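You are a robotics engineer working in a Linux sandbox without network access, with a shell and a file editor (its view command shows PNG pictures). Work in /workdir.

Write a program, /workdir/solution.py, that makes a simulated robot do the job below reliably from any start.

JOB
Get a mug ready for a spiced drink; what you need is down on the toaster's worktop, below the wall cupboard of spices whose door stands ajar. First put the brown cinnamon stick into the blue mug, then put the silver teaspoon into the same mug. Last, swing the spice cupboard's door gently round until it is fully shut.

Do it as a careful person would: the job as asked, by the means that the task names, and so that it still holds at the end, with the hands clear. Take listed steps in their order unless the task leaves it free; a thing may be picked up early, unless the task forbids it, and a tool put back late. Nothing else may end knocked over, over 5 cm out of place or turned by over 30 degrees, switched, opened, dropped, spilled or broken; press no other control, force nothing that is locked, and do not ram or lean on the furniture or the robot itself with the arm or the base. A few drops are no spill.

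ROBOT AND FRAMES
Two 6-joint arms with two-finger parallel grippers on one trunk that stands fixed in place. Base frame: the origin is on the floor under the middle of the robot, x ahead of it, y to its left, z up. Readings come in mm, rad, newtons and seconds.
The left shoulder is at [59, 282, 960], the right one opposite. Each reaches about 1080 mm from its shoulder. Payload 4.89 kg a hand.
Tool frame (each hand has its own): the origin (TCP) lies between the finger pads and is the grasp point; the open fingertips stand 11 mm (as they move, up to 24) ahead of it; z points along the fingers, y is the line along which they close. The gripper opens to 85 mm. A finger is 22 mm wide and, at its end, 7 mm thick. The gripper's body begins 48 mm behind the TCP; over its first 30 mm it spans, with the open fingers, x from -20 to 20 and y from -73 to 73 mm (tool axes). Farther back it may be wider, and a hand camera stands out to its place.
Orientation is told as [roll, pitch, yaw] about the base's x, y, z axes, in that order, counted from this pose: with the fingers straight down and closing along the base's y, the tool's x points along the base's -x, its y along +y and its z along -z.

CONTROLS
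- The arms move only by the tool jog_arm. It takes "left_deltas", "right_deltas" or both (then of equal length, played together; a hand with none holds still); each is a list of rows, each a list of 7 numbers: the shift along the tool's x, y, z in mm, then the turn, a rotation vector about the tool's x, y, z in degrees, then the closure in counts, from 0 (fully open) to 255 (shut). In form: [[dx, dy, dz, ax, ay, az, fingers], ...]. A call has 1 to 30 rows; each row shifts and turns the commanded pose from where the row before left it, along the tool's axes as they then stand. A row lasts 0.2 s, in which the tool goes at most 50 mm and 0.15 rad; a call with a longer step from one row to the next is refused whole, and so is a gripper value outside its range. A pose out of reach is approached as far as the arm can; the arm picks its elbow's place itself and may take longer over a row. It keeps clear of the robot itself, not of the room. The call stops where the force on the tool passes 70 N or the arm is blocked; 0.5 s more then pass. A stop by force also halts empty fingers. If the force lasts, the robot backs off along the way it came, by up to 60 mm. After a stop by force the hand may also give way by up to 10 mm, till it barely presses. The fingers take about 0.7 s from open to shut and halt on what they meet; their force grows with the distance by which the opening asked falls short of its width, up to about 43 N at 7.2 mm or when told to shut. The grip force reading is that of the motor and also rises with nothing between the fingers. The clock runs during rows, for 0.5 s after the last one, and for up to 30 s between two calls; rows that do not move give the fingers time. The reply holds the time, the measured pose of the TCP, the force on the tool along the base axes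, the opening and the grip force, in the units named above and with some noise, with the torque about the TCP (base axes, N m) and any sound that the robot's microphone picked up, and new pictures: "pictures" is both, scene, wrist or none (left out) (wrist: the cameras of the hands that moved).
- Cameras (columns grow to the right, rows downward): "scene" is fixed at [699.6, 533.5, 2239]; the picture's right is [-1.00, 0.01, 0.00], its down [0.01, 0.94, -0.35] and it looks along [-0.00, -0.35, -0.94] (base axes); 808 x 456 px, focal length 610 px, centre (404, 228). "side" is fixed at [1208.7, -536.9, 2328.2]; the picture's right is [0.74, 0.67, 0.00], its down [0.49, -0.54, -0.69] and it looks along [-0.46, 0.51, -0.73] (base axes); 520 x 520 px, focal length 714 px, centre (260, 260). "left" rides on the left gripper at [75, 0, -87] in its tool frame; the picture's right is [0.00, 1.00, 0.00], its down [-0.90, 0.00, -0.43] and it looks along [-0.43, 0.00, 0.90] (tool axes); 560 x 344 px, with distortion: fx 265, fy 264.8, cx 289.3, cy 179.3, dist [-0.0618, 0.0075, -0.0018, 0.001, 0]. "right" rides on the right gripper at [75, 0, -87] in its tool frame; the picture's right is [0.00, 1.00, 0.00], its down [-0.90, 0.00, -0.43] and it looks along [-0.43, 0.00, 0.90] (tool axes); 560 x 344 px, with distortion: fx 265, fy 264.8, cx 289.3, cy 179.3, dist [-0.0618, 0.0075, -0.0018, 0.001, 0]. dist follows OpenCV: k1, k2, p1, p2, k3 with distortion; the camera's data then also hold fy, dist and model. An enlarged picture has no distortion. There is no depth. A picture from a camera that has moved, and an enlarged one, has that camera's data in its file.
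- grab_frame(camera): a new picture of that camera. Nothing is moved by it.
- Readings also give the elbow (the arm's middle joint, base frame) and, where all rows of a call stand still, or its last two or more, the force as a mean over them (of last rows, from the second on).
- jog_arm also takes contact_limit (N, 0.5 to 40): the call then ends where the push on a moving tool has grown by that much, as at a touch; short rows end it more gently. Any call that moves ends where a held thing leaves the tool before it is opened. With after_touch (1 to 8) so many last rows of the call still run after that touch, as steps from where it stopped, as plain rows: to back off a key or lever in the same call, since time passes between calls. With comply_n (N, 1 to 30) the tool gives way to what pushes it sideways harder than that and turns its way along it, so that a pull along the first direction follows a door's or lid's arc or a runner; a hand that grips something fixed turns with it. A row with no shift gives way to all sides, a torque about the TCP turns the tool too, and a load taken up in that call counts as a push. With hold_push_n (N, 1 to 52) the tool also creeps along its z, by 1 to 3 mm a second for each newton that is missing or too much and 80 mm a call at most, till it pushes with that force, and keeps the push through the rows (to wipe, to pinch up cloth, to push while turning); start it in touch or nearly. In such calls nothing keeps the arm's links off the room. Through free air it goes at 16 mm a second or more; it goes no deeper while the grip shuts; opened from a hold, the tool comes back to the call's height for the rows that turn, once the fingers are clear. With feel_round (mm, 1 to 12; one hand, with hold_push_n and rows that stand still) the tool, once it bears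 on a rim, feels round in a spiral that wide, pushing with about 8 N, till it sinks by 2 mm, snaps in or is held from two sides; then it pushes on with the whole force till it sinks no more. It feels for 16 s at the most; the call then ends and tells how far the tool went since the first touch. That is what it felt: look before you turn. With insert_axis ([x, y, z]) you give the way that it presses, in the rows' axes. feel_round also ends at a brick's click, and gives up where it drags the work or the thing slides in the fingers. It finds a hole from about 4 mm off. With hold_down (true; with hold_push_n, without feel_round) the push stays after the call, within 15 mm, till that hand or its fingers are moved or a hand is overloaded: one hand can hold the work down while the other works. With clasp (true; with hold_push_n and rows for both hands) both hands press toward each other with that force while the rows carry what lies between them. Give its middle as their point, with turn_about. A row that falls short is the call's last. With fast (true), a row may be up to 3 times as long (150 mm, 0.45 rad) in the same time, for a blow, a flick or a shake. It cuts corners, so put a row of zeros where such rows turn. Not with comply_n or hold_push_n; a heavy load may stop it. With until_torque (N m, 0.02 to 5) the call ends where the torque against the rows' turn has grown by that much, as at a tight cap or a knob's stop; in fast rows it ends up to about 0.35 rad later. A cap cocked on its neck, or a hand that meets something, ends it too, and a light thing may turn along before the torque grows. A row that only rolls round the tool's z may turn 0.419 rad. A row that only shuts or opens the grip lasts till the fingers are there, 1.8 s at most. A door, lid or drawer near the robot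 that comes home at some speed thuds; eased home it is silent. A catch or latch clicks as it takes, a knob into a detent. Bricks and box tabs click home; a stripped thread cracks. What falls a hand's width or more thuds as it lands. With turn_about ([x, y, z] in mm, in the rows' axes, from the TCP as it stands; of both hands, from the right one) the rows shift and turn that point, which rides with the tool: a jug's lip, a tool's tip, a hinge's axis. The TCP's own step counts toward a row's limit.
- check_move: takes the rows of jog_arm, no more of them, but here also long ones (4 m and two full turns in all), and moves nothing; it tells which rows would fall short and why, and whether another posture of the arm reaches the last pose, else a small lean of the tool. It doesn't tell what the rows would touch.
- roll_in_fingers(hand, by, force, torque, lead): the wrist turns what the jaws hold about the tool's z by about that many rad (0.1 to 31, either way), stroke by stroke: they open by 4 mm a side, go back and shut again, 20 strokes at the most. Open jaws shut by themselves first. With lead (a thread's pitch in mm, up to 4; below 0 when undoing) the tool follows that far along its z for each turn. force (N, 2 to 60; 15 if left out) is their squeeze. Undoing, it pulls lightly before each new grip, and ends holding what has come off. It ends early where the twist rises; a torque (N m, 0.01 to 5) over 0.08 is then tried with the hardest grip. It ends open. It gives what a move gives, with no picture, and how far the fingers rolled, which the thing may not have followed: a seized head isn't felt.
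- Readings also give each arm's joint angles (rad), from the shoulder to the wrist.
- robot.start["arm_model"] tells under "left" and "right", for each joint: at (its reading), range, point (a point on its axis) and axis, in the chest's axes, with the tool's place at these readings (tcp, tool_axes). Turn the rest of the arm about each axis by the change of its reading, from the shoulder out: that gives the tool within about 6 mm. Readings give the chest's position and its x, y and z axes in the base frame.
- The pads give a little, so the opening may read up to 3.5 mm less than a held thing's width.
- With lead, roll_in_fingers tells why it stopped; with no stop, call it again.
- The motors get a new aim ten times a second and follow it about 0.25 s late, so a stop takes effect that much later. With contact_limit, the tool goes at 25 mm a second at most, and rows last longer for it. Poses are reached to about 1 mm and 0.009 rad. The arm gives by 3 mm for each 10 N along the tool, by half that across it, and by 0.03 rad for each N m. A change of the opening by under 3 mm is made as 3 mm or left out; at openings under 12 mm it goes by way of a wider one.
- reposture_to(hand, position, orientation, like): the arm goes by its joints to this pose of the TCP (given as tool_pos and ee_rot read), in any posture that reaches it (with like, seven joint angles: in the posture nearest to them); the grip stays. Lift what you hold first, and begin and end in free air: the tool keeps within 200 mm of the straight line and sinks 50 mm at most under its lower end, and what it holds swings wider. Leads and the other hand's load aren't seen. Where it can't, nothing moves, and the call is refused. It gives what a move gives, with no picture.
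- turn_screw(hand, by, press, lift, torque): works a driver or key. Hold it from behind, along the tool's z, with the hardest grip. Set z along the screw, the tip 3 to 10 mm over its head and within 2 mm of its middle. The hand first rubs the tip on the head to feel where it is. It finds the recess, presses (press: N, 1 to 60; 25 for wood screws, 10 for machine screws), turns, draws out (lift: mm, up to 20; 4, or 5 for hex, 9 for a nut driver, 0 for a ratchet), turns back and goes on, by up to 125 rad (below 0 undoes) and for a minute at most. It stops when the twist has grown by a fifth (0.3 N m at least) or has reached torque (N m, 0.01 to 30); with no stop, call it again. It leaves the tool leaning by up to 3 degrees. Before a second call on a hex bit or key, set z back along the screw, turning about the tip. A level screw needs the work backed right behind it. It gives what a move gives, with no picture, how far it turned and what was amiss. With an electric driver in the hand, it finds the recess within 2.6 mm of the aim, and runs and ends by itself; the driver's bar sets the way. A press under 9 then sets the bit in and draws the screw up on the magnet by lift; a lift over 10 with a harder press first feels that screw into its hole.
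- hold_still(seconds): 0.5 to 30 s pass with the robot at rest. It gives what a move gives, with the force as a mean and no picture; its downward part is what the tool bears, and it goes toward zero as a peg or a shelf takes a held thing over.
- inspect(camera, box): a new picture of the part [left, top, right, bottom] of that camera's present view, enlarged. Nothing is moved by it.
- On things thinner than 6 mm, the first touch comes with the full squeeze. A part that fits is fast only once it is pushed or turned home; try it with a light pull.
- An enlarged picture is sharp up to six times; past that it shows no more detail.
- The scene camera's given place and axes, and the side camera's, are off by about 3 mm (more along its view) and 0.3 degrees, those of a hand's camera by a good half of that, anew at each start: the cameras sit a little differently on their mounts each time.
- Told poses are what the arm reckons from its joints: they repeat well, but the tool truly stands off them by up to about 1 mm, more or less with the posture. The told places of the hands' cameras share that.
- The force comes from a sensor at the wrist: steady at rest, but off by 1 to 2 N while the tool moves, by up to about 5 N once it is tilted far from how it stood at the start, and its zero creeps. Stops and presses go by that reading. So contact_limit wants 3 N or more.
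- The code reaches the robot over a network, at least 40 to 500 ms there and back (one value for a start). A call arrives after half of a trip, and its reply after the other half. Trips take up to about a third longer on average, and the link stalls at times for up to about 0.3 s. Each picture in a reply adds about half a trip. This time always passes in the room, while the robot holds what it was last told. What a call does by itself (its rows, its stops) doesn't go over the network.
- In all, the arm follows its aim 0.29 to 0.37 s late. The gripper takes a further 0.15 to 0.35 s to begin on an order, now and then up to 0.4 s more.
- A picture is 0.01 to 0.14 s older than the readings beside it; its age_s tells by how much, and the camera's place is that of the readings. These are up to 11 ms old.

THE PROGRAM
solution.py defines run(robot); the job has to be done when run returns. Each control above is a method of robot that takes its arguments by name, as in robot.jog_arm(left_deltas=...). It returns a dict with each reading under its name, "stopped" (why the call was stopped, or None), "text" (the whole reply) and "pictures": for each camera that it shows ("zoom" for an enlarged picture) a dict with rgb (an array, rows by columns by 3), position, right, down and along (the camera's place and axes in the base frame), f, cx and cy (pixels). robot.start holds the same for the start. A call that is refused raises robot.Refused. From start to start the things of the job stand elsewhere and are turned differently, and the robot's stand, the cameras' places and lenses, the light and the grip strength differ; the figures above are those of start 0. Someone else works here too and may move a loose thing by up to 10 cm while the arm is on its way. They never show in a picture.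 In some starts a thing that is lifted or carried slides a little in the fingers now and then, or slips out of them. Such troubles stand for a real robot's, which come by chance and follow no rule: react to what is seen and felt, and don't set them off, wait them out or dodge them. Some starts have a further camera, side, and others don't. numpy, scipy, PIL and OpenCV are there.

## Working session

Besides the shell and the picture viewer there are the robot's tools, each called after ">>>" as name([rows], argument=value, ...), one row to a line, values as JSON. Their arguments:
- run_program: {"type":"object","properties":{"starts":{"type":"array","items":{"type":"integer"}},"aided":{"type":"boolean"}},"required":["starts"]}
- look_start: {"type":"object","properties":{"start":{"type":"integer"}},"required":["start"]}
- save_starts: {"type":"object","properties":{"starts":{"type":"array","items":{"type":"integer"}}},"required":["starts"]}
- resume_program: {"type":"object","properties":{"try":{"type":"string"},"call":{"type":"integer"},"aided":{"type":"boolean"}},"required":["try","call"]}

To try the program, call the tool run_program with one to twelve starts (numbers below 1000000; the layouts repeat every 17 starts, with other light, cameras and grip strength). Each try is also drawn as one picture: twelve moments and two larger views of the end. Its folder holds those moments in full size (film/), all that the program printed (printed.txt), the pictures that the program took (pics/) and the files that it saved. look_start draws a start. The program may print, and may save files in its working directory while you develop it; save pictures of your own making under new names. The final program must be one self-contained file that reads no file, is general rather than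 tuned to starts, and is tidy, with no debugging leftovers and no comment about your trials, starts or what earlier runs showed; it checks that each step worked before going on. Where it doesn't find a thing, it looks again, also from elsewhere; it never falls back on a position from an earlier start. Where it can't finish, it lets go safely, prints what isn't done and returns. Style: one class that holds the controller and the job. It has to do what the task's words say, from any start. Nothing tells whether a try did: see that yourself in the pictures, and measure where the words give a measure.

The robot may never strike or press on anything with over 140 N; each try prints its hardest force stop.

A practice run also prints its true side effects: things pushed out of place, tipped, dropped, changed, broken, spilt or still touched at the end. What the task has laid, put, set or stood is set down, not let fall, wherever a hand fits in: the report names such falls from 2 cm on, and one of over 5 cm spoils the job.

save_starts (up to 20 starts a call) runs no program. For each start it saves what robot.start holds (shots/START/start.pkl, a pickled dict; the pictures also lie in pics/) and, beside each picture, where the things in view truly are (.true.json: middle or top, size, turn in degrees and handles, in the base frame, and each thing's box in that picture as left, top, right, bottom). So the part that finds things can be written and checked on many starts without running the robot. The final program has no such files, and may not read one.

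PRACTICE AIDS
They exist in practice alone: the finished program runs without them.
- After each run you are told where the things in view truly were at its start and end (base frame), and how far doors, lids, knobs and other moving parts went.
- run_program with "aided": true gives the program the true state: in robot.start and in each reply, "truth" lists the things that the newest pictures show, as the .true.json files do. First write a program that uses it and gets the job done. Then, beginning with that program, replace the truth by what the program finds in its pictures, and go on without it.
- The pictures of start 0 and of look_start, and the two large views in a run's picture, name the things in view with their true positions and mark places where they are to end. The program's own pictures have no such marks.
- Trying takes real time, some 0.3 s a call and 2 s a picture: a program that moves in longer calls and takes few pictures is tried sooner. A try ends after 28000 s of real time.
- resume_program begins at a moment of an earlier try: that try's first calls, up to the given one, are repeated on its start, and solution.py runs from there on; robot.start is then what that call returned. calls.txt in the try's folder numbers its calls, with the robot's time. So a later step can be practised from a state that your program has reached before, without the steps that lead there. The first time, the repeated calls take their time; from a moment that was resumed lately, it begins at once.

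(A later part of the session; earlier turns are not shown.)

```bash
        room = np.min([self.clearance(np.array([self.at_door(angle, 40, *hold) for hold in holds]), SHUT, door=angle)
                       for angle in np.linspace(0, self.door, 6)], (0, 1))
        return holds[np.argmax(np.minimum(room, 35) - 0.05 * np.arange(len(holds)))]

    # ---------------------------------------------------------------- pictures

    @staticmethod
    def project(picture, points):
        """Columns and rows of points in a picture, and whether it holds them."""
        local = (points - picture["position"]) @ np.array([picture[key] for key in ("right", "down", "along")]).T
        x, y = (np.clip(local[..., i] / np.maximum(local[..., 2], 1e-6), -2, 2) for i in (0, 1))
        k1, k2, p1, p2, k3 = picture.get("dist", np.zeros(5))
        r2 = x * x + y * y
        gain = 1 + r2 * (k1 + r2 * (k2 + r2 * k3))
        column = picture["cx"] + picture["f"] * (x * gain + 2 * p1 * x * y + p2 * (r2 + 2 * x * x))
        row = picture["cy"] + picture.get("fy", picture["f"]) * (y * gain + p1 * (r2 + 2 * y * y) + 2 * p2 * x * y)
        height, width = picture["rgb"].shape[:2]
        inside = (column > 1) & (column < width - 2) & (row > 1) & (row < height - 2)
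        return column.astype(np.float32) - 0.5, row.astype(np.float32) - 0.5, inside

    def colours(self, picture, points):
        """Log colours of a hand picture at a grid of points, and which of these the hand leaves in sight."""
        column, row, clear = self.project(picture, points)
        rgb = cv2.remap(picture["rgb"].astype(np.float32), column, row, cv2.INTER_LINEAR)
        balls = self.hand_balls(float(self.reading("gripper_width")), self.load)
        balls = balls[balls[:, 2] > CAMERA[2]]
        centres = self.reading("tool_pos") + balls[:, :3] @ self.tool_axes() - picture["position"]
        rays = (points - picture["position"]).astype(np.float32)
        rays /= np.linalg.norm(rays, axis=-1, keepdims=True)
        for centre, radius in zip(centres.astype(np.float32), balls[:, 3]):
            clear &= rays @ centre < np.sqrt(centre @ centre - (radius + 2) ** 2)
        return np.log(rgb + 12), clear

    @staticmethod
    def tint(picture, channel, share):
        """A percentile of log(red / channel) over the picture's lighter half; the wood sets the high ones."""
        logs = np.log(picture["rgb"][::2, ::2] + 12.0)
        lit = logs[logs[..., 1] >= np.median(logs[..., 1])]
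        return np.percentile(lit[:, 0] - lit[:, channel], share)

    def woodiness(self, picture, points):
        """How much like pale wood the picture is at these points (0 to 1), and which of them are in sight."""
        logs, clear = self.colours(picture, points)
        grey, wood = self.tint(picture, 2, [15, 90])
        warm = (logs[..., 0] - logs[..., 2] - grey) / max(wood - grey, 0.1) * 1.3 - 0.15
        light = (logs[..., 1] - np.log(np.percentile(picture["rgb"][..., 1], 90) + 12) + 1.3) / 0.5
        return np.clip(warm, 0, 1) * np.clip(light, 0, 1), clear

    def blueness(self, picture, points):
        """How much like the mug's glaze the picture is at these points (0 to 1), and which of them are in sight."""
        logs, clear = self.colours(picture, points)
        blue = (self.tint(picture, 2, 80) - logs[..., 0] + logs[..., 2] - 0.24) / 0.32
        return np.where(clear, np.clip(blue, 0, 1), 0.3), clear

    def on_mug(self, picture, points, margin):
        """Which points fall on the mug's body in this picture."""
        camera = np.array(picture["position"])
        slopes = (points - camera)[..., :2] / np.minimum((points - camera)[..., 2:], -1)
        foot, head = (camera[:2] + slopes * (z - camera[2]) for z in (TOP, MUG_RIM + margin))
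        return self.segment_distance(self.places[MUG][:2], foot, head)[0] < MUG_RADIUS + margin

    @staticmethod
    def grid(low, high, cell):
        return np.stack(np.meshgrid(np.arange(low[0], high[0], cell), np.arange(low[1], high[1], cell)), -1)

    @staticmethod
    def match(field, grid, points, weights, turns):
        """Fit a template of weighted points to a map: its score, place and angle."""
        origin, cell = grid[0, 0], grid[0, 1, 0] - grid[0, 0, 0]
        field = field.astype(np.float32)
        coarse, step = cv2.blur(field, (2, 2))[::2, ::2], 2 * cell
        size = np.linalg.norm(points, axis=1).max()
        reach = int(size / step) + 1

        def turned(angle):
            return points @ np.array([[np.cos(angle), np.sin(angle)], [-np.sin(angle), np.cos(angle)]])

        def misfit(guess):
            at = (turned(guess[2] / size) + guess[:2] - origin) / cell
            return -map_coordinates(field, at.T[::-1], order=1) @ weights

        peaks = []
        for angle in turns:
            kernel = np.zeros((2 * reach + 1,) * 2, np.float32)
            np.add.at(kernel, tuple(np.rint(turned(angle) / step).astype(int).T[::-1] + reach), weights)
            _, peak, _, at = cv2.minMaxLoc(cv2.filter2D(coarse, -1, kernel, borderType=cv2.BORDER_CONSTANT))
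            peaks.append((-peak, *(origin + step * np.array(at)), angle * size))
        fits = [minimize(misfit, peak[1:], method="Nelder-Mead",
                         options=dict(initial_simplex=peak[1:] + step * np.eye(4, 3), xatol=0.1, fatol=1e-4))
                for peak in sorted(peaks)[:3]]
        best = min(fits, key=lambda fit: fit.fun)
        return -best.fun, best.x[:2], best.x[2] / size

    def find_worktop(self, picture):
        """Set the room's frame by the worktop's outline; tells whether that was in the picture."""
        grid = self.grid((100, -600), (1300, 900), 5.0)
        wood, clear = self.woodiness(picture, np.dstack([grid, np.full(grid.shape[:2], TOP)]))
        depths = np.array([-30, -20, -10, 10, 20, 30])
        bands = [np.linspace(first, last, 50) + depth * inward for depth in depths for first, last, inward in EDGES[:3]]
        score, middle, angle = self.match(np.where(clear, wood, 0.5), grid, np.vstack(bands) - WORKTOP / 2,
                                          np.repeat(np.sign(depths), 150) / 450, np.radians(np.arange(-120, 61, 3)))
        self.set_room(*middle, angle)
        marks = []
        for first, last, inward in EDGES:
            strip = np.linspace(first, last, 50)[:, None] + np.arange(-26, 27.0)[:, None] * inward
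            points = self.from_room(strip[..., 0], strip[..., 1], TOP)
            wood, clear = self.woodiness(picture, points)
            rise = np.gradient(cv2.blur(wood, (5, 3)), axis=1)
            good = clear.all(1) & (wood[:, -8:].mean(1) > wood.min(1) + 0.35)
            marks += [(*point[:2], *inward, first @ inward) for point in points[np.arange(50), rise.argmax(1)][good]]
        if score < 0.3 or len(marks) < 40:
            return False
        marks = np.array(marks)

        def gaps(guess):
            self.set_room(*guess[:2], guess[2] / 300)
            return ((marks[:, :2] - self.corner[:2]) @ self.room[:2, :2].T * marks[:, 2:4]).sum(1) - marks[:, 4]

        gaps(least_squares(gaps, [*middle, 300 * angle], loss="soft_l1", f_scale=3.0).x)
        return True

    def find_door(self, picture, least):
        """The door's opening, no less than this, whose outline lies best on the scene picture's edges; or None."""
        angles = np.arange(least, np.radians(100), 0.008)
        logs = cv2.GaussianBlur(np.log(picture["rgb"] + np.float32(20)), (0, 0), 1.2)
        slopes = np.stack([cv2.Sobel(logs, -1, 1, 0), cv2.Sobel(logs, -1, 0, 1)], -1) / 8
        lines = [np.linspace((DOOR_WIDTH, side, DOOR_FOOT), end, 60) for side in (0, -DOOR_THICK)
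                 for end in ((DOOR_WIDTH, side, DOOR_HEAD), (100, side, DOOR_FOOT))]
        points = np.array([lines @ self.door_axes(angle) for angle in angles]) + self.from_room(*HINGE, 0.0)
        column, row, inside = self.project(picture, points)
        along = np.stack([column[..., -1:] - column[..., :1], row[..., -1:] - row[..., :1]], -1)
        along /= np.linalg.norm(along, axis=-1, keepdims=True) + 1e-6
        across = along[..., ::-1] * [1, -1]
        fit = 0
        for shift in range(-6, 7):
            at = np.rint(np.stack([column, row], -1) + shift * across).astype(int)
            slope = slopes[at[..., 1].clip(0, logs.shape[0] - 1), at[..., 0].clip(0, logs.shape[1] - 1)]
            step, drift = (((slope * way[..., None, :]).sum(-1) ** 2).sum(-1) for way in (across, along))
            edge = inside * step / (step + 30 * drift + 0.03 ** 2)
            fit = np.maximum(fit, edge.mean(-1) * (1 - (shift / 9) ** 2))
        fit = fit.mean(-1)
        return angles[fit.argmax()] if fit.max() > 0.33 else None

    def find_mug(self, picture, grid):
        """The score and place of the best blue ring at the height of the mug's rim, and what is in sight there."""
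        blue, clear = self.blueness(picture, self.from_room(grid[..., 0], grid[..., 1], MUG_RIM))
        radii, weights = (15, 27, 31, 36.5, 38, 43.5), np.array([-0.1, -0.2, -0.3, 0.5, 0.5, -0.3])
        rings = np.vstack([radius * self.way(CIRCLE)[:, :2] for radius in radii])
        score, place, _ = self.match(blue, grid, rings, np.repeat(weights, len(CIRCLE)) / len(CIRCLE), [0.0])
        return score, self.from_room(*place, 0.0), clear

    def contrasts(self, picture, grid):
        """How much lighter, warmer and redder than the wood round it each spot is, and which spots are in sight."""
        points = self.from_room(grid[..., 0], grid[..., 1], TOP + 4)
        logs, clear = self.colours(picture, points)
        clear &= (grid > 4).all(-1) & (grid[..., 0] < WORKTOP[0] - 6)
        for part in (0.0, 0.15, 0.3, 0.45, 0.6):
            clear &= self.box_distance(self.to_room(points + part * (picture["position"] - points)), FURNITURE[:2]) > 10
        blue = self.tint(picture, 2, 80) - logs[..., 0] + logs[..., 2] > 0.6
        clear &= cv2.dilate(np.uint8(blue), np.ones((7, 7))) == 0
        if MUG in self.places:
            clear &= ~self.on_mug(picture, points, 4)
        shades = np.dstack([logs[..., 1], logs[..., 0] - logs[..., 2], logs[..., 0] - logs[..., 1]])
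        plain = clear.astype(np.float32)
        for size in (61, 41, 31):
            sums = cv2.blur(cv2.blur(np.dstack([shades * plain[..., None], plain]), (size, size)), (size, size))
            light, warmth, red = np.moveaxis(shades - sums[..., :3] / (sums[..., 3:] + 1e-6), -1, 0)
            plain = clear / (1 + (light / 0.12) ** 4 + (warmth / 0.06) ** 4)
        return light, warmth, red, clear

    def find_lying(self, name, grid, light, warmth, red, clear):
        """The score and the (tip, tail) of the best match for the stick or the spoon on the worktop."""
        field, halo = np.clip(red / 0.2 - 0.4, 0, 1), 0.5
        if name == SPOON:
            steel = np.linalg.norm([np.maximum(light, 0) / 0.2, np.minimum(light + 0.12, 0) / 0.45,
                                    np.minimum(warmth, 0) / 0.12], axis=0)
            steel = np.float32(np.clip(steel - 0.15, 0, 1) * (1 - field) * clear)
            field = cv2.morphologyEx(steel, cv2.MORPH_CLOSE, cv2.getStructuringElement(cv2.MORPH_ELLIPSE, (11, 11)))
            halo = 2.0
        half = LENGTH[name] / 2
        shape = self.grid((-half - 12, -24), (half + 12.1, 24.1), 1.5).reshape(-1, 2)
        beyond = np.hypot(np.maximum(abs(shape[:, 0]) - half, 0),
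                          np.maximum(abs(shape[:, 1]) - np.interp(shape[:, 0] + half, *OUTLINE[name]), 0))
        inner, outer = beyond <= halo, (beyond > halo + 1) & (beyond < halo + 8)
        weights = inner / inner.sum() - 0.8 * outer / outer.sum()
        known = name in self.places
        believed = self.bearing(np.diff(self.to_room(self.places[name]), axis=0)[0]) if known else 0.0
        fits = [self.match(np.where(clear, field, 0.3), grid, shape[inner | outer], weights[inner | outer],
                           believed + flip + np.radians(np.arange(-90, 90, 5)))
                for flip in ([0, np.pi] if name == SPOON else [0])]
        score, middle, angle = fits[-1] if fits[-1][0] > fits[0][0] + 0.06 * known else fits[0]
        return score, self.from_room(*middle, 0.0) + np.outer([-half, half], self.way(angle) @ self.room)

    def update(self, name, picture, score, place, sight):
        """Weigh a new match against what is known; sight tells how much of the thing at a place the picture shows."""
        moved = name not in self.places or np.abs(place - self.places[name]).max() > 15
        if score > 0.38 and sight(place) > 0.5 or score > 0.3 and not moved and sight(place) > 0.7:
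            distance = np.linalg.norm(np.atleast_2d(place).mean(0) + TOP * UP - picture["position"]) / sight(place)
            if moved or distance < 1.3 * self.seen_from[name]:
                self.places[name], self.seen_from[name] = place, distance
            if moved and name == MUG:
                self.handle_votes[:] = 0
            return True
        if moved and name in self.places and sight(self.places[name]) > 0.7:
            del self.places[name]
        return False

    def observe(self, picture=None):
        """Update the places of the mug and the lying things by a hand picture; gives it, and the names seen in it."""
        picture = picture or self.robot.grab_frame(camera="left")["pictures"]["left"]
        grid, seen = self.grid((-50, -50), WORKTOP + (50, 90), 1.0), []

        def share(clear, points):
            cells = (self.to_room(points)[:, :2] - grid[0, 0]).T[::-1]
            return map_coordinates(np.float32(clear), cells, order=0).mean()

        score, place, clear = self.find_mug(picture, grid)
        if self.update(MUG, picture, score, place, lambda at: share(clear, at + MUG_RADIUS * self.way(CIRCLE))):
            seen.append(MUG)
            handles = self.places[MUG] + self.way(CIRCLE)[:, None] * HANDLE_LINE[:, :1] + HANDLE_LINE[:, 1:] * UP
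            self.handle_votes += ((self.blueness(picture, handles)[0] - 0.3) * ~self.on_mug(picture, handles, 3)).mean(1)
        lying = [name for name in self.waiting if self.load is None or name != self.load[0]]
        maps = self.contrasts(picture, grid) if lying else None
        for name in lying:
            score, ends = self.find_lying(name, grid, *maps)
            if self.update(name, picture, score, ends, lambda at: share(maps[-1], np.linspace(*at, 20))):
                seen.append(name)
        return picture, seen

    def shows_in_mug(self, name, picture):
        """Whether a picture from over the mug shows the stick's brown in it, or the spoon's handle across its rim."""
        def rings(radii):
            return self.places[MUG] + MUG_RIM * UP + np.multiply.outer(radii, self.way(np.radians(np.arange(360.0))))

        if name == STICK:
            logs, clear = self.colours(picture, rings(np.sqrt(np.linspace(1, 33 ** 2, 30))))
            return (clear & (logs[..., 0] - logs[..., 1] > self.tint(picture, 1, 80) + 0.12)).mean() > 0.015
        blue, clear = self.blueness(picture, rings(np.arange(33.0, 42.0)))
        covered = clear.all(0) & (blue.max(0) < 0.6)
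        return np.convolve(np.tile(covered, 2), np.ones(8), "valid").max() == 8

    # ---------------------------------------------------------------- moving

    def jog(self, rows, **options):
        self.state = self.robot.jog_arm(left_deltas=[[*map(float, row), round(255 - 3 * self.gap)] for row in rows],
                                        **options)
        self.heading = self.pose()[3]
        self.clicked |= "click" in str(self.state.get("heard"))
        return self.state["stopped"]

    def set_gap(self, gap):
        self.gap = gap
        self.jog(np.zeros((4, 6)))

    def holding(self):
        return self.load is not None and self.gap + 1 < self.reading("gripper_width") < 16

    def follow(self, path, step=26.0, **options):
        """Go along a path, at most a step a row and easing in and out of long ones; tells why the arm stopped."""
        path = np.vstack([self.pose(), path])
        moves = np.diff(path, axis=0)
        lengths = np.maximum(np.linalg.norm(moves[:, :3], axis=1), 260 * np.linalg.norm(moves[:, 3:], axis=1))
        done = np.r_[0, np.cumsum(lengths + 1e-6)]
        calls = int(np.ceil(done[-1] / (26 * step)))
        count = int(np.ceil(done[-1] / calls / step)) + (4 if step > 8 else 0)
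        pace = np.minimum(np.minimum(np.arange(count), np.arange(count)[::-1]) + 1, 3 if step > 8 else 1)
        for call in range(calls):
            marks = done[-1] * (call + np.cumsum(pace) / pace.sum()) / calls
            place, axes, rows = self.reading("tool_pos"), self.tool_axes(), []
            for pose in np.stack([np.interp(marks, done, column) for column in path.T], 1):
                turn = Rotation.from_matrix(axes @ self.axes(pose).T).as_rotvec(degrees=True)
                rows.append([*axes @ (pose[:3] - place), *turn])
                place, axes = pose[:3], self.axes(pose)
            self.heading += self.wrap(pose[3] - self.heading) if len(rows) == 1 else 0
            stopped = self.jog(rows, **options)
            self.heading += 2 * np.pi * round((pose[3] - self.heading) / (2 * np.pi)) * (not stopped)
            if stopped:
                return stopped
        return None

    def go(self, goal):
        """Go to a pose by a free way; tells whether the hand got there, and with its load."""
        for _ in range(2):
            path = self.plan(self.pose(), goal)
            if path is None:
                return False
            stopped = self.follow(path)
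            if self.load is not None and not self.holding():
                return False
            if not stopped and np.linalg.norm((self.pose() - goal) * [1, 1, 1, 150, 150]) < 6:
                return True
        return False

    def touch_down(self, pose):
        """Sink from the hover until the fingertips feel the worktop; tells whether nothing else was in the way."""
        self.follow([pose + 5 * RISE], step=5, contact_limit=6)
        if self.pose()[2] > pose[2] + 7:
            return False
        touched = self.follow([pose - 4 * RISE], step=0.7, contact_limit=4)
        if self.pose()[2] > pose[2] + 3:
            return False
        self.follow([self.pose() + 2 * RISE if touched else pose], step=2)
        return True

    def rise(self):
        self.follow([self.pose() + HOVER * RISE], step=10)

    # ---------------------------------------------------------------- the job

    def find_room(self):
        """Find the worktop and the door, if need be with the hand drawn back and turned."""
        pictures, home = self.state["pictures"], self.pose()
        for turn in (0.0, 0.5, -0.5, None):
            if self.find_worktop(pictures["left"]):
                self.door = self.find_door(pictures["scene"], np.radians(10))
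                if self.door is not None:
                    self.observe(pictures["left"])
                    return
            if turn is not None:
                self.follow([home + [-90, 0, 0, turn, 0.2]])
                pictures = {name: self.robot.grab_frame(camera=name)["pictures"][name] for name in ("left", "scene")}
        raise RuntimeError("the worktop or the cupboard's door is not in sight")

    def search(self, name):
        """Look over the worktop, whole and then part by part, until the thing's place is known."""
        views = [((250, 170), 330, [20, 35, 5, -10, 50], [25, 15, 35])]
        views += [(spot, 250, [0, 30, -30, 60, -60], [15, 5, 25, 35])
                  for spot in ((120, 80), (400, 80), (400, 270), (230, 280), (70, 300))]
        for spot, *view in views:
            if name in self.places:
                break
            if self.go(self.viewpoint(self.from_room(*spot, TOP), *view)):
                self.observe()
        return name in self.places

    def look_into_mug(self, turns=(0, 20, -20, 40, -40, 60, -60)):
        """A picture from right over the mug, which is followed if it has moved."""
        for _ in range(4):
            if not self.search(MUG):
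                break
            aim = self.places[MUG]
            if self.go(self.viewpoint(aim + MUG_RIM * UP, 170, turns, [15, 5, 25, 35])):
                picture, seen = self.observe()
                if MUG in seen and np.linalg.norm(self.places[MUG] - aim) < 25:
                    return picture
                if MUG in seen:
                    continue
            self.places.pop(MUG, None)
        raise RuntimeError("the blue mug is not to be found")

    def is_in_mug(self, name):
        return any(self.shows_in_mug(name, self.look_into_mug(turns))
                   for turns in ((0, 20, -20, 40, -40, 60, -60), (60, -60, 40, -40)))

    def pick(self, name, grips):
        """Take the thing with the first of these grips that the arm can get to; tells whether it is held."""
        ends = self.places[name]
        for _, pose, load in grips[:4]:
            if self.go(pose + HOVER * RISE):
                break
        else:
            self.places.pop(name)
            return False
        if name not in self.observe()[1]:
            self.places.pop(name, None)
            return False
        found = self.places[name]
        if np.abs(found - ends).max() > 15:
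            return False
        turn = self.wrap(self.bearing(found[1] - found[0]) - self.bearing(ends[1] - ends[0]))
        spin = Rotation.from_rotvec(turn * UP)
        pose = np.array([*found.mean(0) + spin.apply(pose[:3] - ends.mean(0)), pose[3] + turn, pose[4]])
        if MUG not in self.places or self.room_to_grip(pose[None], name)[0] < 6:
            return False
        self.follow([pose + HOVER * RISE], step=8)
        if self.touch_down(pose):
            self.set_gap(SQUEEZE[name])
            self.load, self.picked_at = load, pose
            if not self.holding():
                self.load = None
                self.set_gap(OPEN)
        del self.places[name]
        self.rise()
        return self.holding()

    def lay_down(self, pose):
        """Lay the load on the worktop and take the hand off it."""
        if self.go(pose + HOVER * RISE):
            self.touch_down(pose)
            self.load = None
            self.set_gap(OPEN)
            self.rise()

    def come_over_mug(self):
        """Bring the load to where it goes into the mug, as last seen; gives the path down, or None."""
        for _ in range(5):
            if not self.search(MUG) or not self.holding():
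                break
            aim, (path, cost) = self.places[MUG], self.insertion(self.load)
            if cost >= 1e3:
                break
            poses = path[0] - np.outer(np.arange(0, 81, 10), [*self.way(path[0, 3]), 0, 0])
            x, _, z = ((aim + MUG_RIM * UP - poses[:, :3]) @ self.axes(path[0]).T - CAMERA).T
            room = self.clearance(poses, self.gap, self.load).min(0)
            if not self.go(poses[np.argmin(np.maximum(x / z + 0.05, 0) + (room < 12))]):
                continue
            if MUG not in self.observe()[1]:
                self.places.pop(MUG, None)
            elif np.linalg.norm(self.places[MUG] - aim) < 8:
                path[:, :3] += self.places[MUG] - aim
                self.follow(path[:1], step=10)
                return path
        return None

    def stand_in_mug(self):
        """Lower the load into the mug until its tip bears, let go and draw back."""
        for sideways in (0, 9, -9, 0):
            path = self.come_over_mug()
            if path is None:
                return
            path[:, :3] += np.outer(np.linspace(0, sideways, len(path)), self.axes(path[0])[1])
            if not self.follow(path[1:-1], step=4, contact_limit=4):
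                self.follow([path[-1], path[-1] - 5 * RISE], step=1.2, contact_limit=3)
            pose = self.pose()
            tip = pose[:3] + self.load[1] @ self.axes(pose)
            if tip[2] < MUG_FLOOR + 25 or not self.holding():
                self.load = None
                self.set_gap(LOOSE)
            self.follow(np.vstack([path[path[:, 2] > pose[2] + 3][::-1], path[:1]]), step=8)
            if self.load is None:
                return

    def put_in_mug(self, name):
        """Get one thing into the mug, starting afresh whenever it has been moved or has slipped."""
        for _ in range(12):
            self.load, self.gap = None, OPEN
            if MUG not in self.places or self.seen_from[MUG] > 330:
                self.look_into_mug()
            if not self.search(name):
                break
            if MUG not in self.places:
                continue
            grips = self.tail_grips(name)
            if grips:
                if not self.pick(name, grips):
                    continue
                self.stand_in_mug()
            else:
                grips = self.middle_grips(name)
                if not grips:
                    raise RuntimeError(f"the hand has no room to take the {name}")
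                if not self.pick(name, grips):
                    continue
                place = self.better_place(self.picked_at, self.load)
                if place is not None:
                    self.lay_down(place)
            self.let_go()
            if self.is_in_mug(name):
                return
        if not self.is_in_mug(name):
            raise RuntimeError(f"the {name} was not found or could not be held")

    def let_go(self):
        """Lay what is still held back where it was taken."""
        if self.holding():
            self.lay_down(self.picked_at)
        if self.holding():
            self.follow([self.pose() - 300 * RISE], step=4, contact_limit=4)
            self.load = None
            self.set_gap(OPEN)
            self.rise()
        self.load, self.gap = None, OPEN

    def see_door(self, least):
        return self.find_door(self.robot.grab_frame(camera="scene")["pictures"]["scene"], least)

    def shut_door(self):
        """Push the door round with the fingertips until it is felt to be home, and draw back."""
        self.gap = SHUT
        self.door = max(self.door, self.see_door(np.radians(10)) or 0.0)
        hold = self.door_hold()
        for force in (8, 16, 28, 40):
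            if not self.go(self.at_door(self.door, 45, *hold)):
                raise RuntimeError("the arm has no free way to the door")
            self.clicked = False
            arc = [self.at_door(angle, 0, *hold) for angle in np.linspace(self.door, np.radians(4), 12)]
            if not self.follow(arc, step=4, contact_limit=force):
                self.follow([self.at_door(0.0, -25, *hold)], step=1.5, contact_limit=force)
            short = (self.pose() - self.at_door(0.0, 0, *hold))[:3] @ self.door_axes(0.0)[1]
            self.door = max(np.arcsin(min(short / hold[0], 1)), 0.0)
            self.follow([self.at_door(self.door, 120, *hold)], step=15)
            seen = self.see_door(0.0)
            if abs(short) < 20 and (self.clicked or force > 8 and (seen or 0.0) < np.radians(3)):
                return
        raise RuntimeError("the door does not go home")

    def run(self):
        steps = [f"put the {name} into the {MUG}" for name in self.waiting] + ["shut the spice cupboard's door"]
        try:
            self.find_room()
            while self.waiting:
                self.put_in_mug(self.waiting[0])
                self.places.pop(self.waiting.pop(0), None)
                steps.pop(0)
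            self.shut_door()
        except (RuntimeError, self.robot.Refused) as trouble:
            print(f"Not done: {'; '.join(steps)}. Reason: {trouble}.")
            self.let_go()


def run(robot):
    SpicedMug(robot).run()
E
cat > dev.py <<'E'


import pickle, time
class Dev(SpicedMug):
    def __init__(self,robot):
        self.log=[];self.T={};self.out=open('dev.txt','w');super().__init__(robot);self.truth(robot.start);self.t0=time.time()
    def p(self,*a): print(*a,file=self.out,flush=True)
    def truth(self,r):
        T={t['name']:t for t in r.get('truth',[])}
        for n in (STICK,SPOON,MUG):
            if n in T and n in self.T and (self.load is None or self.load[0]!=n) and np.abs(np.array(T[n]['centre'])-self.T[n]['centre']).max()>2.5: self.p('   CHANGED',n,self.T[n]['centre'],self.T[n]['yaw'],'->',T[n]['centre'],T[n]['yaw'],T[n]['tilt'])
        self.T.update(T);self.fresh=T;return T
    def err(self,n,place):
        if n not in self.T: return ''
        t=self.T[n];a=np.radians(t['yaw']);c=np.array([*t['centre'][:2],0]);d=self.way(a)
        if n==MUG: return 'e%.1f'%np.linalg.norm(place-c+19.5*d)
        e=place.mean(0)-c;b=self.bearing(place[1]-place[0])-a;b=self.wrap(b) if n==SPOON else self.wrap(2*b)/2
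        return 'e%.1f,%.1f,%.0f'%(e@d,np.cross(d,e)[2],np.degrees(b))
    def update(self,n,picture,score,place,sight):
        had=n in self.places;r=super().update(n,picture,score,place,sight)
        self.line+=' | %s %.2f v%.1f %s %s'%(n[:4],score,sight(place),'SEEN' if r else 'LOST' if had and n not in self.places else '',self.err(n,place) if score>.3 else '')
        return r
    def observe(self,picture=None):
        if picture is None:
            r=self.robot.grab_frame(camera='left');self.truth(r);picture=r['pictures']['left']
        import sys
        tag=sys._getframe(1).f_code.co_name
        self.log.append(dict(tag=tag,pic=picture,T=dict(self.T),pose=self.pose(),gap=float(self.reading('gripper_width')),load=self.load,waiting=list(self.waiting),state={k:v for k,v in self.state.items() if k not in('pictures','arm_model')}))
        self.line='';r=super().observe(picture);self.p('  OBS%d'%(len(self.log)-1),tag,self.line);return r
    def inhand(self):
        n,tip,tail=self.load
        if n not in self.fresh: return ''
        ax=self.tool_axes();t=self.T[n];d=(tail-tip)@ax
        return 'HELD d %s tilt %.0f'%((ax@(t['centre']-self.reading('tool_pos'))-(tip+tail)/2).round(0),t['tilt']-abs(np.degrees(np.arcsin(d[2]/LENGTH[n]))))
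    def jog(self,rows,**o):
        s=super().jog(rows,**o);self.truth(self.state)
        import sys
        f=sys._getframe(1)
        while f.f_code.co_name in('follow','go','set_gap','rise'): f=f.f_back
        self.p('t%.0f'%self.state['time'],f.f_code.co_name,len(rows),self.pose()[:3].round(0),np.degrees(self.pose()[3:]).round(0),'w',self.reading('gripper_width'),self.reading('gripper_force'),(s or '')[11:75],self.state.get('heard') or '',self.inhand() if self.load else '')
        return s
    def plan(self,a,b):
        r=super().plan(a,b)
        if r is None: self.p('  NO PLAN',b.round(2),self.clearance(np.array([a,b]),self.gap,self.load).round().tolist())
        return r
    def pick(self,name,grips):
        self.p('PICK',name,'cost %.0f'%grips[0][0],np.degrees(grips[0][1][3:]).round(),'room %.0f'%self.room_to_grip(grips[0][1][None],name)[0]);r=super().pick(name,grips);self.p('PICKED',r);return r
    def shows_in_mug(self,n,p):
        r=super().shows_in_mug(n,p);self.p('INMUG',n,r,self.T.get(n,{}).get('centre'));return r
    def see_door(self,least):
        r=super().see_door(least);self.p('DOOR',None if r is None else np.degrees(r).round(1));return r
def run(robot):
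    d=Dev(robot)
    try: d.run()
    finally:
        pickle.dump(d.log,open('log.pkl','wb'));d.out.close()
        print('obs',len(d.log),'t',d.state['time'],'picks',open('dev.txt').read().count('PICKED'))
E
cat main.py dev.py > solution.py; python3 -m pyflakes main.py 2>&1 | head; cat > mc.py <<'E'
from logs import *
from main import *
import main,time,sys
def mk(s):
    st,T=load(s);c=setup(SpicedMug,st,T);m,a=truemug(T);c.places[MUG]=m;c.handle_votes[int(round(np.degrees(a)%360/4))%90]=1
    for n in (STICK,SPOON):
        t=T[n];d=c.way(np.radians(t['yaw']))*LENGTH[n]/2;m=np.array([*t['centre'][:2],0]);c.places[n]=np.array([m-d,m+d])
    c.gap=OPEN
    return c
def trial(c,names=(STICK,SPOON),plan=True):
    out='';pose=c.viewpoint(c.places[MUG]+MUG_RIM*UP,170,(0,20,-20,40,-40,60,-60),[15,5,25,35]);out+='view %s r%.0f'%(np.degrees(pose[3:]).round(),c.clearance(pose,OPEN).min())
    for n in names:
        g=c.tail_grips(n);c.load=None;c.gap=OPEN
        if g:
            cost,p,l=g[0];out+=' | %s c%.0f %s in%.0f r%.0f'%(n[:4],cost,np.degrees(p[3:]).round(),np.linalg.norm(l[2]-[-11,0,24.5]),c.room_to_grip(p[None],n)[0])
            if plan:
                if c.plan(pose,p+HOVER*RISE) is None: out+=' X1'
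                c.load=l;c.gap=7
                if c.plan(p+HOVER*RISE,c.insertion(l)[0][0]) is None: out+=' X2'
                c.load=None
        else:
            g=c.middle_grips(n)
            if not g: out+=' | %s NONE'%n[:4]
            else:
                cost,p,l=g[0];b=c.better_place(p,l);out+=' | %s MID c%.0f %s r%.0f -> %s'%(n[:4],cost,np.degrees(p[3:]).round(),c.room_to_grip(p[None],n)[0],'NOPLACE' if b is None else (c.to_room(b[:3])[:2].round(),np.degrees(b[3]).round()))
        del c.places[n]
    return out
if __name__=='__main__':
    for s in range(17):
        c=mk(s);t=time.time();o=trial(c);h=c.door_hold();print(s,o,'door',h[0],np.degrees(h[1]).round(),h[2],np.degrees(h[3]).round(),'%.0fs'%(time.time()-t),flush=True)
E
python3 mc.py
```

```text
python3.13: No module named pyflakes
0 view [-6. 15.] r53 | cinn c43 [-38. -34.] in9 r35 | teas c21 [ 33. -20.] in16 r26 door 400 0.0 0.2 55.0 6s
1 view [-9. 35.] r51 | cinn c34 [-142.  -50.] in9 r40 | teas c25 [102. -20.] in16 r46 door 400 0.0 0.2 55.0 5s
2 view [-26.  15.] r37 | cinn c34 [-158.  -50.] in9 r40 | teas c27 [126. -20.] in16 r61 door 400 0.0 0.2 55.0 5s
3 view [ 2. 15.] r53 | cinn c47 [-75. -34.] in9 r26 | teas MID c9 [23. 15.] r38 -> (array([320., 173.]), np.float64(83.0)) door 400 0.0 0.2 55.0 4s
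4 view [-0. 15.] r53 | cinn c30 [-126.  -50.] in9 r40 | teas c25 [ 28. -20.] in16 r24 door 400 -15.0 0.8 55.0 5s
5 view [-3. 15.] r52 | cinn c36 [ 71. -42.] in9 r27 | teas c24 [-135.  -20.] in16 r61 door 400 -15.0 0.8 55.0 5s
6 view [ 3. 15.] r53 | cinn c31 [-55. -42.] in9 r40 | teas c26 [-150.  -20.] in16 r61 door 400 -15.0 0.8 55.0 5s
7 view [-19.  15.] r39 | cinn c59 [161. -34.] in9 r24 | teas c27 [130. -20.] in16 r44 door 400 -15.0 0.8 55.0 5s
8 view [ 7. 15.] r53 | cinn c25 [ 39. -50.] in9 r31 | teas c25 [-35. -10.] in16 r24 door 400 -15.0 0.8 55.0 6s
9 view [-30.  35.] r51 | cinn c36 [-155.  -50.] in9 r40 | teas c27 [12.  0.] in6 r26 door 400 0.0 0.2 55.0 5s
10 view [-6. 35.] r51 | cinn c32 [-115.  -50.] in9 r40 | teas MID c3 [27.  0.] r29 -> (array([322., 169.]), np.float64(87.0)) door 400 -15.0 0.8 55.0 4s
11 view [10. 15.] r53 | cinn c48 [165. -42.] in9 r24 | teas c30 [-104.  -20.] in16 r24 door 400 -15.0 0.8 55.0 5s
12 view [-26.  35.] r37 | cinn c48 [-41. -50.] in9 r22 | teas c40 [ 71. -20.] in16 r16 door 400 -15.0 0.8 55.0 6s
13 view [ 2. 15.] r53 | cinn c38 [113. -42.] in9 r34 | teas c24 [ 51. -10.] in16 r37 door 400 -15.0 0.8 55.0 5s
14 view [-18.  35.] r37 | cinn c57 [-151.  -42.] in9 r26 | teas MID c0 [-24.   0.] r36 -> (array([404., 148.]), np.float64(-114.0)) door 400 -15.0 0.8 55.0 3s
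15 view [ 0. 15.] r42 | cinn c33 [130. -50.] in9 r34 | teas c22 [-104.  -20.] in16 r56 door 400 -15.0 0.8 55.0 5s
16 view [-0. 15.] r39 | cinn c48 [153. -50.] in9 r27 | teas MID c6 [-18.   0.] r37 -> (array([113.,  90.]), np.float64(-48.0)) door 400 -15.0 0.8 55.0 3s
```

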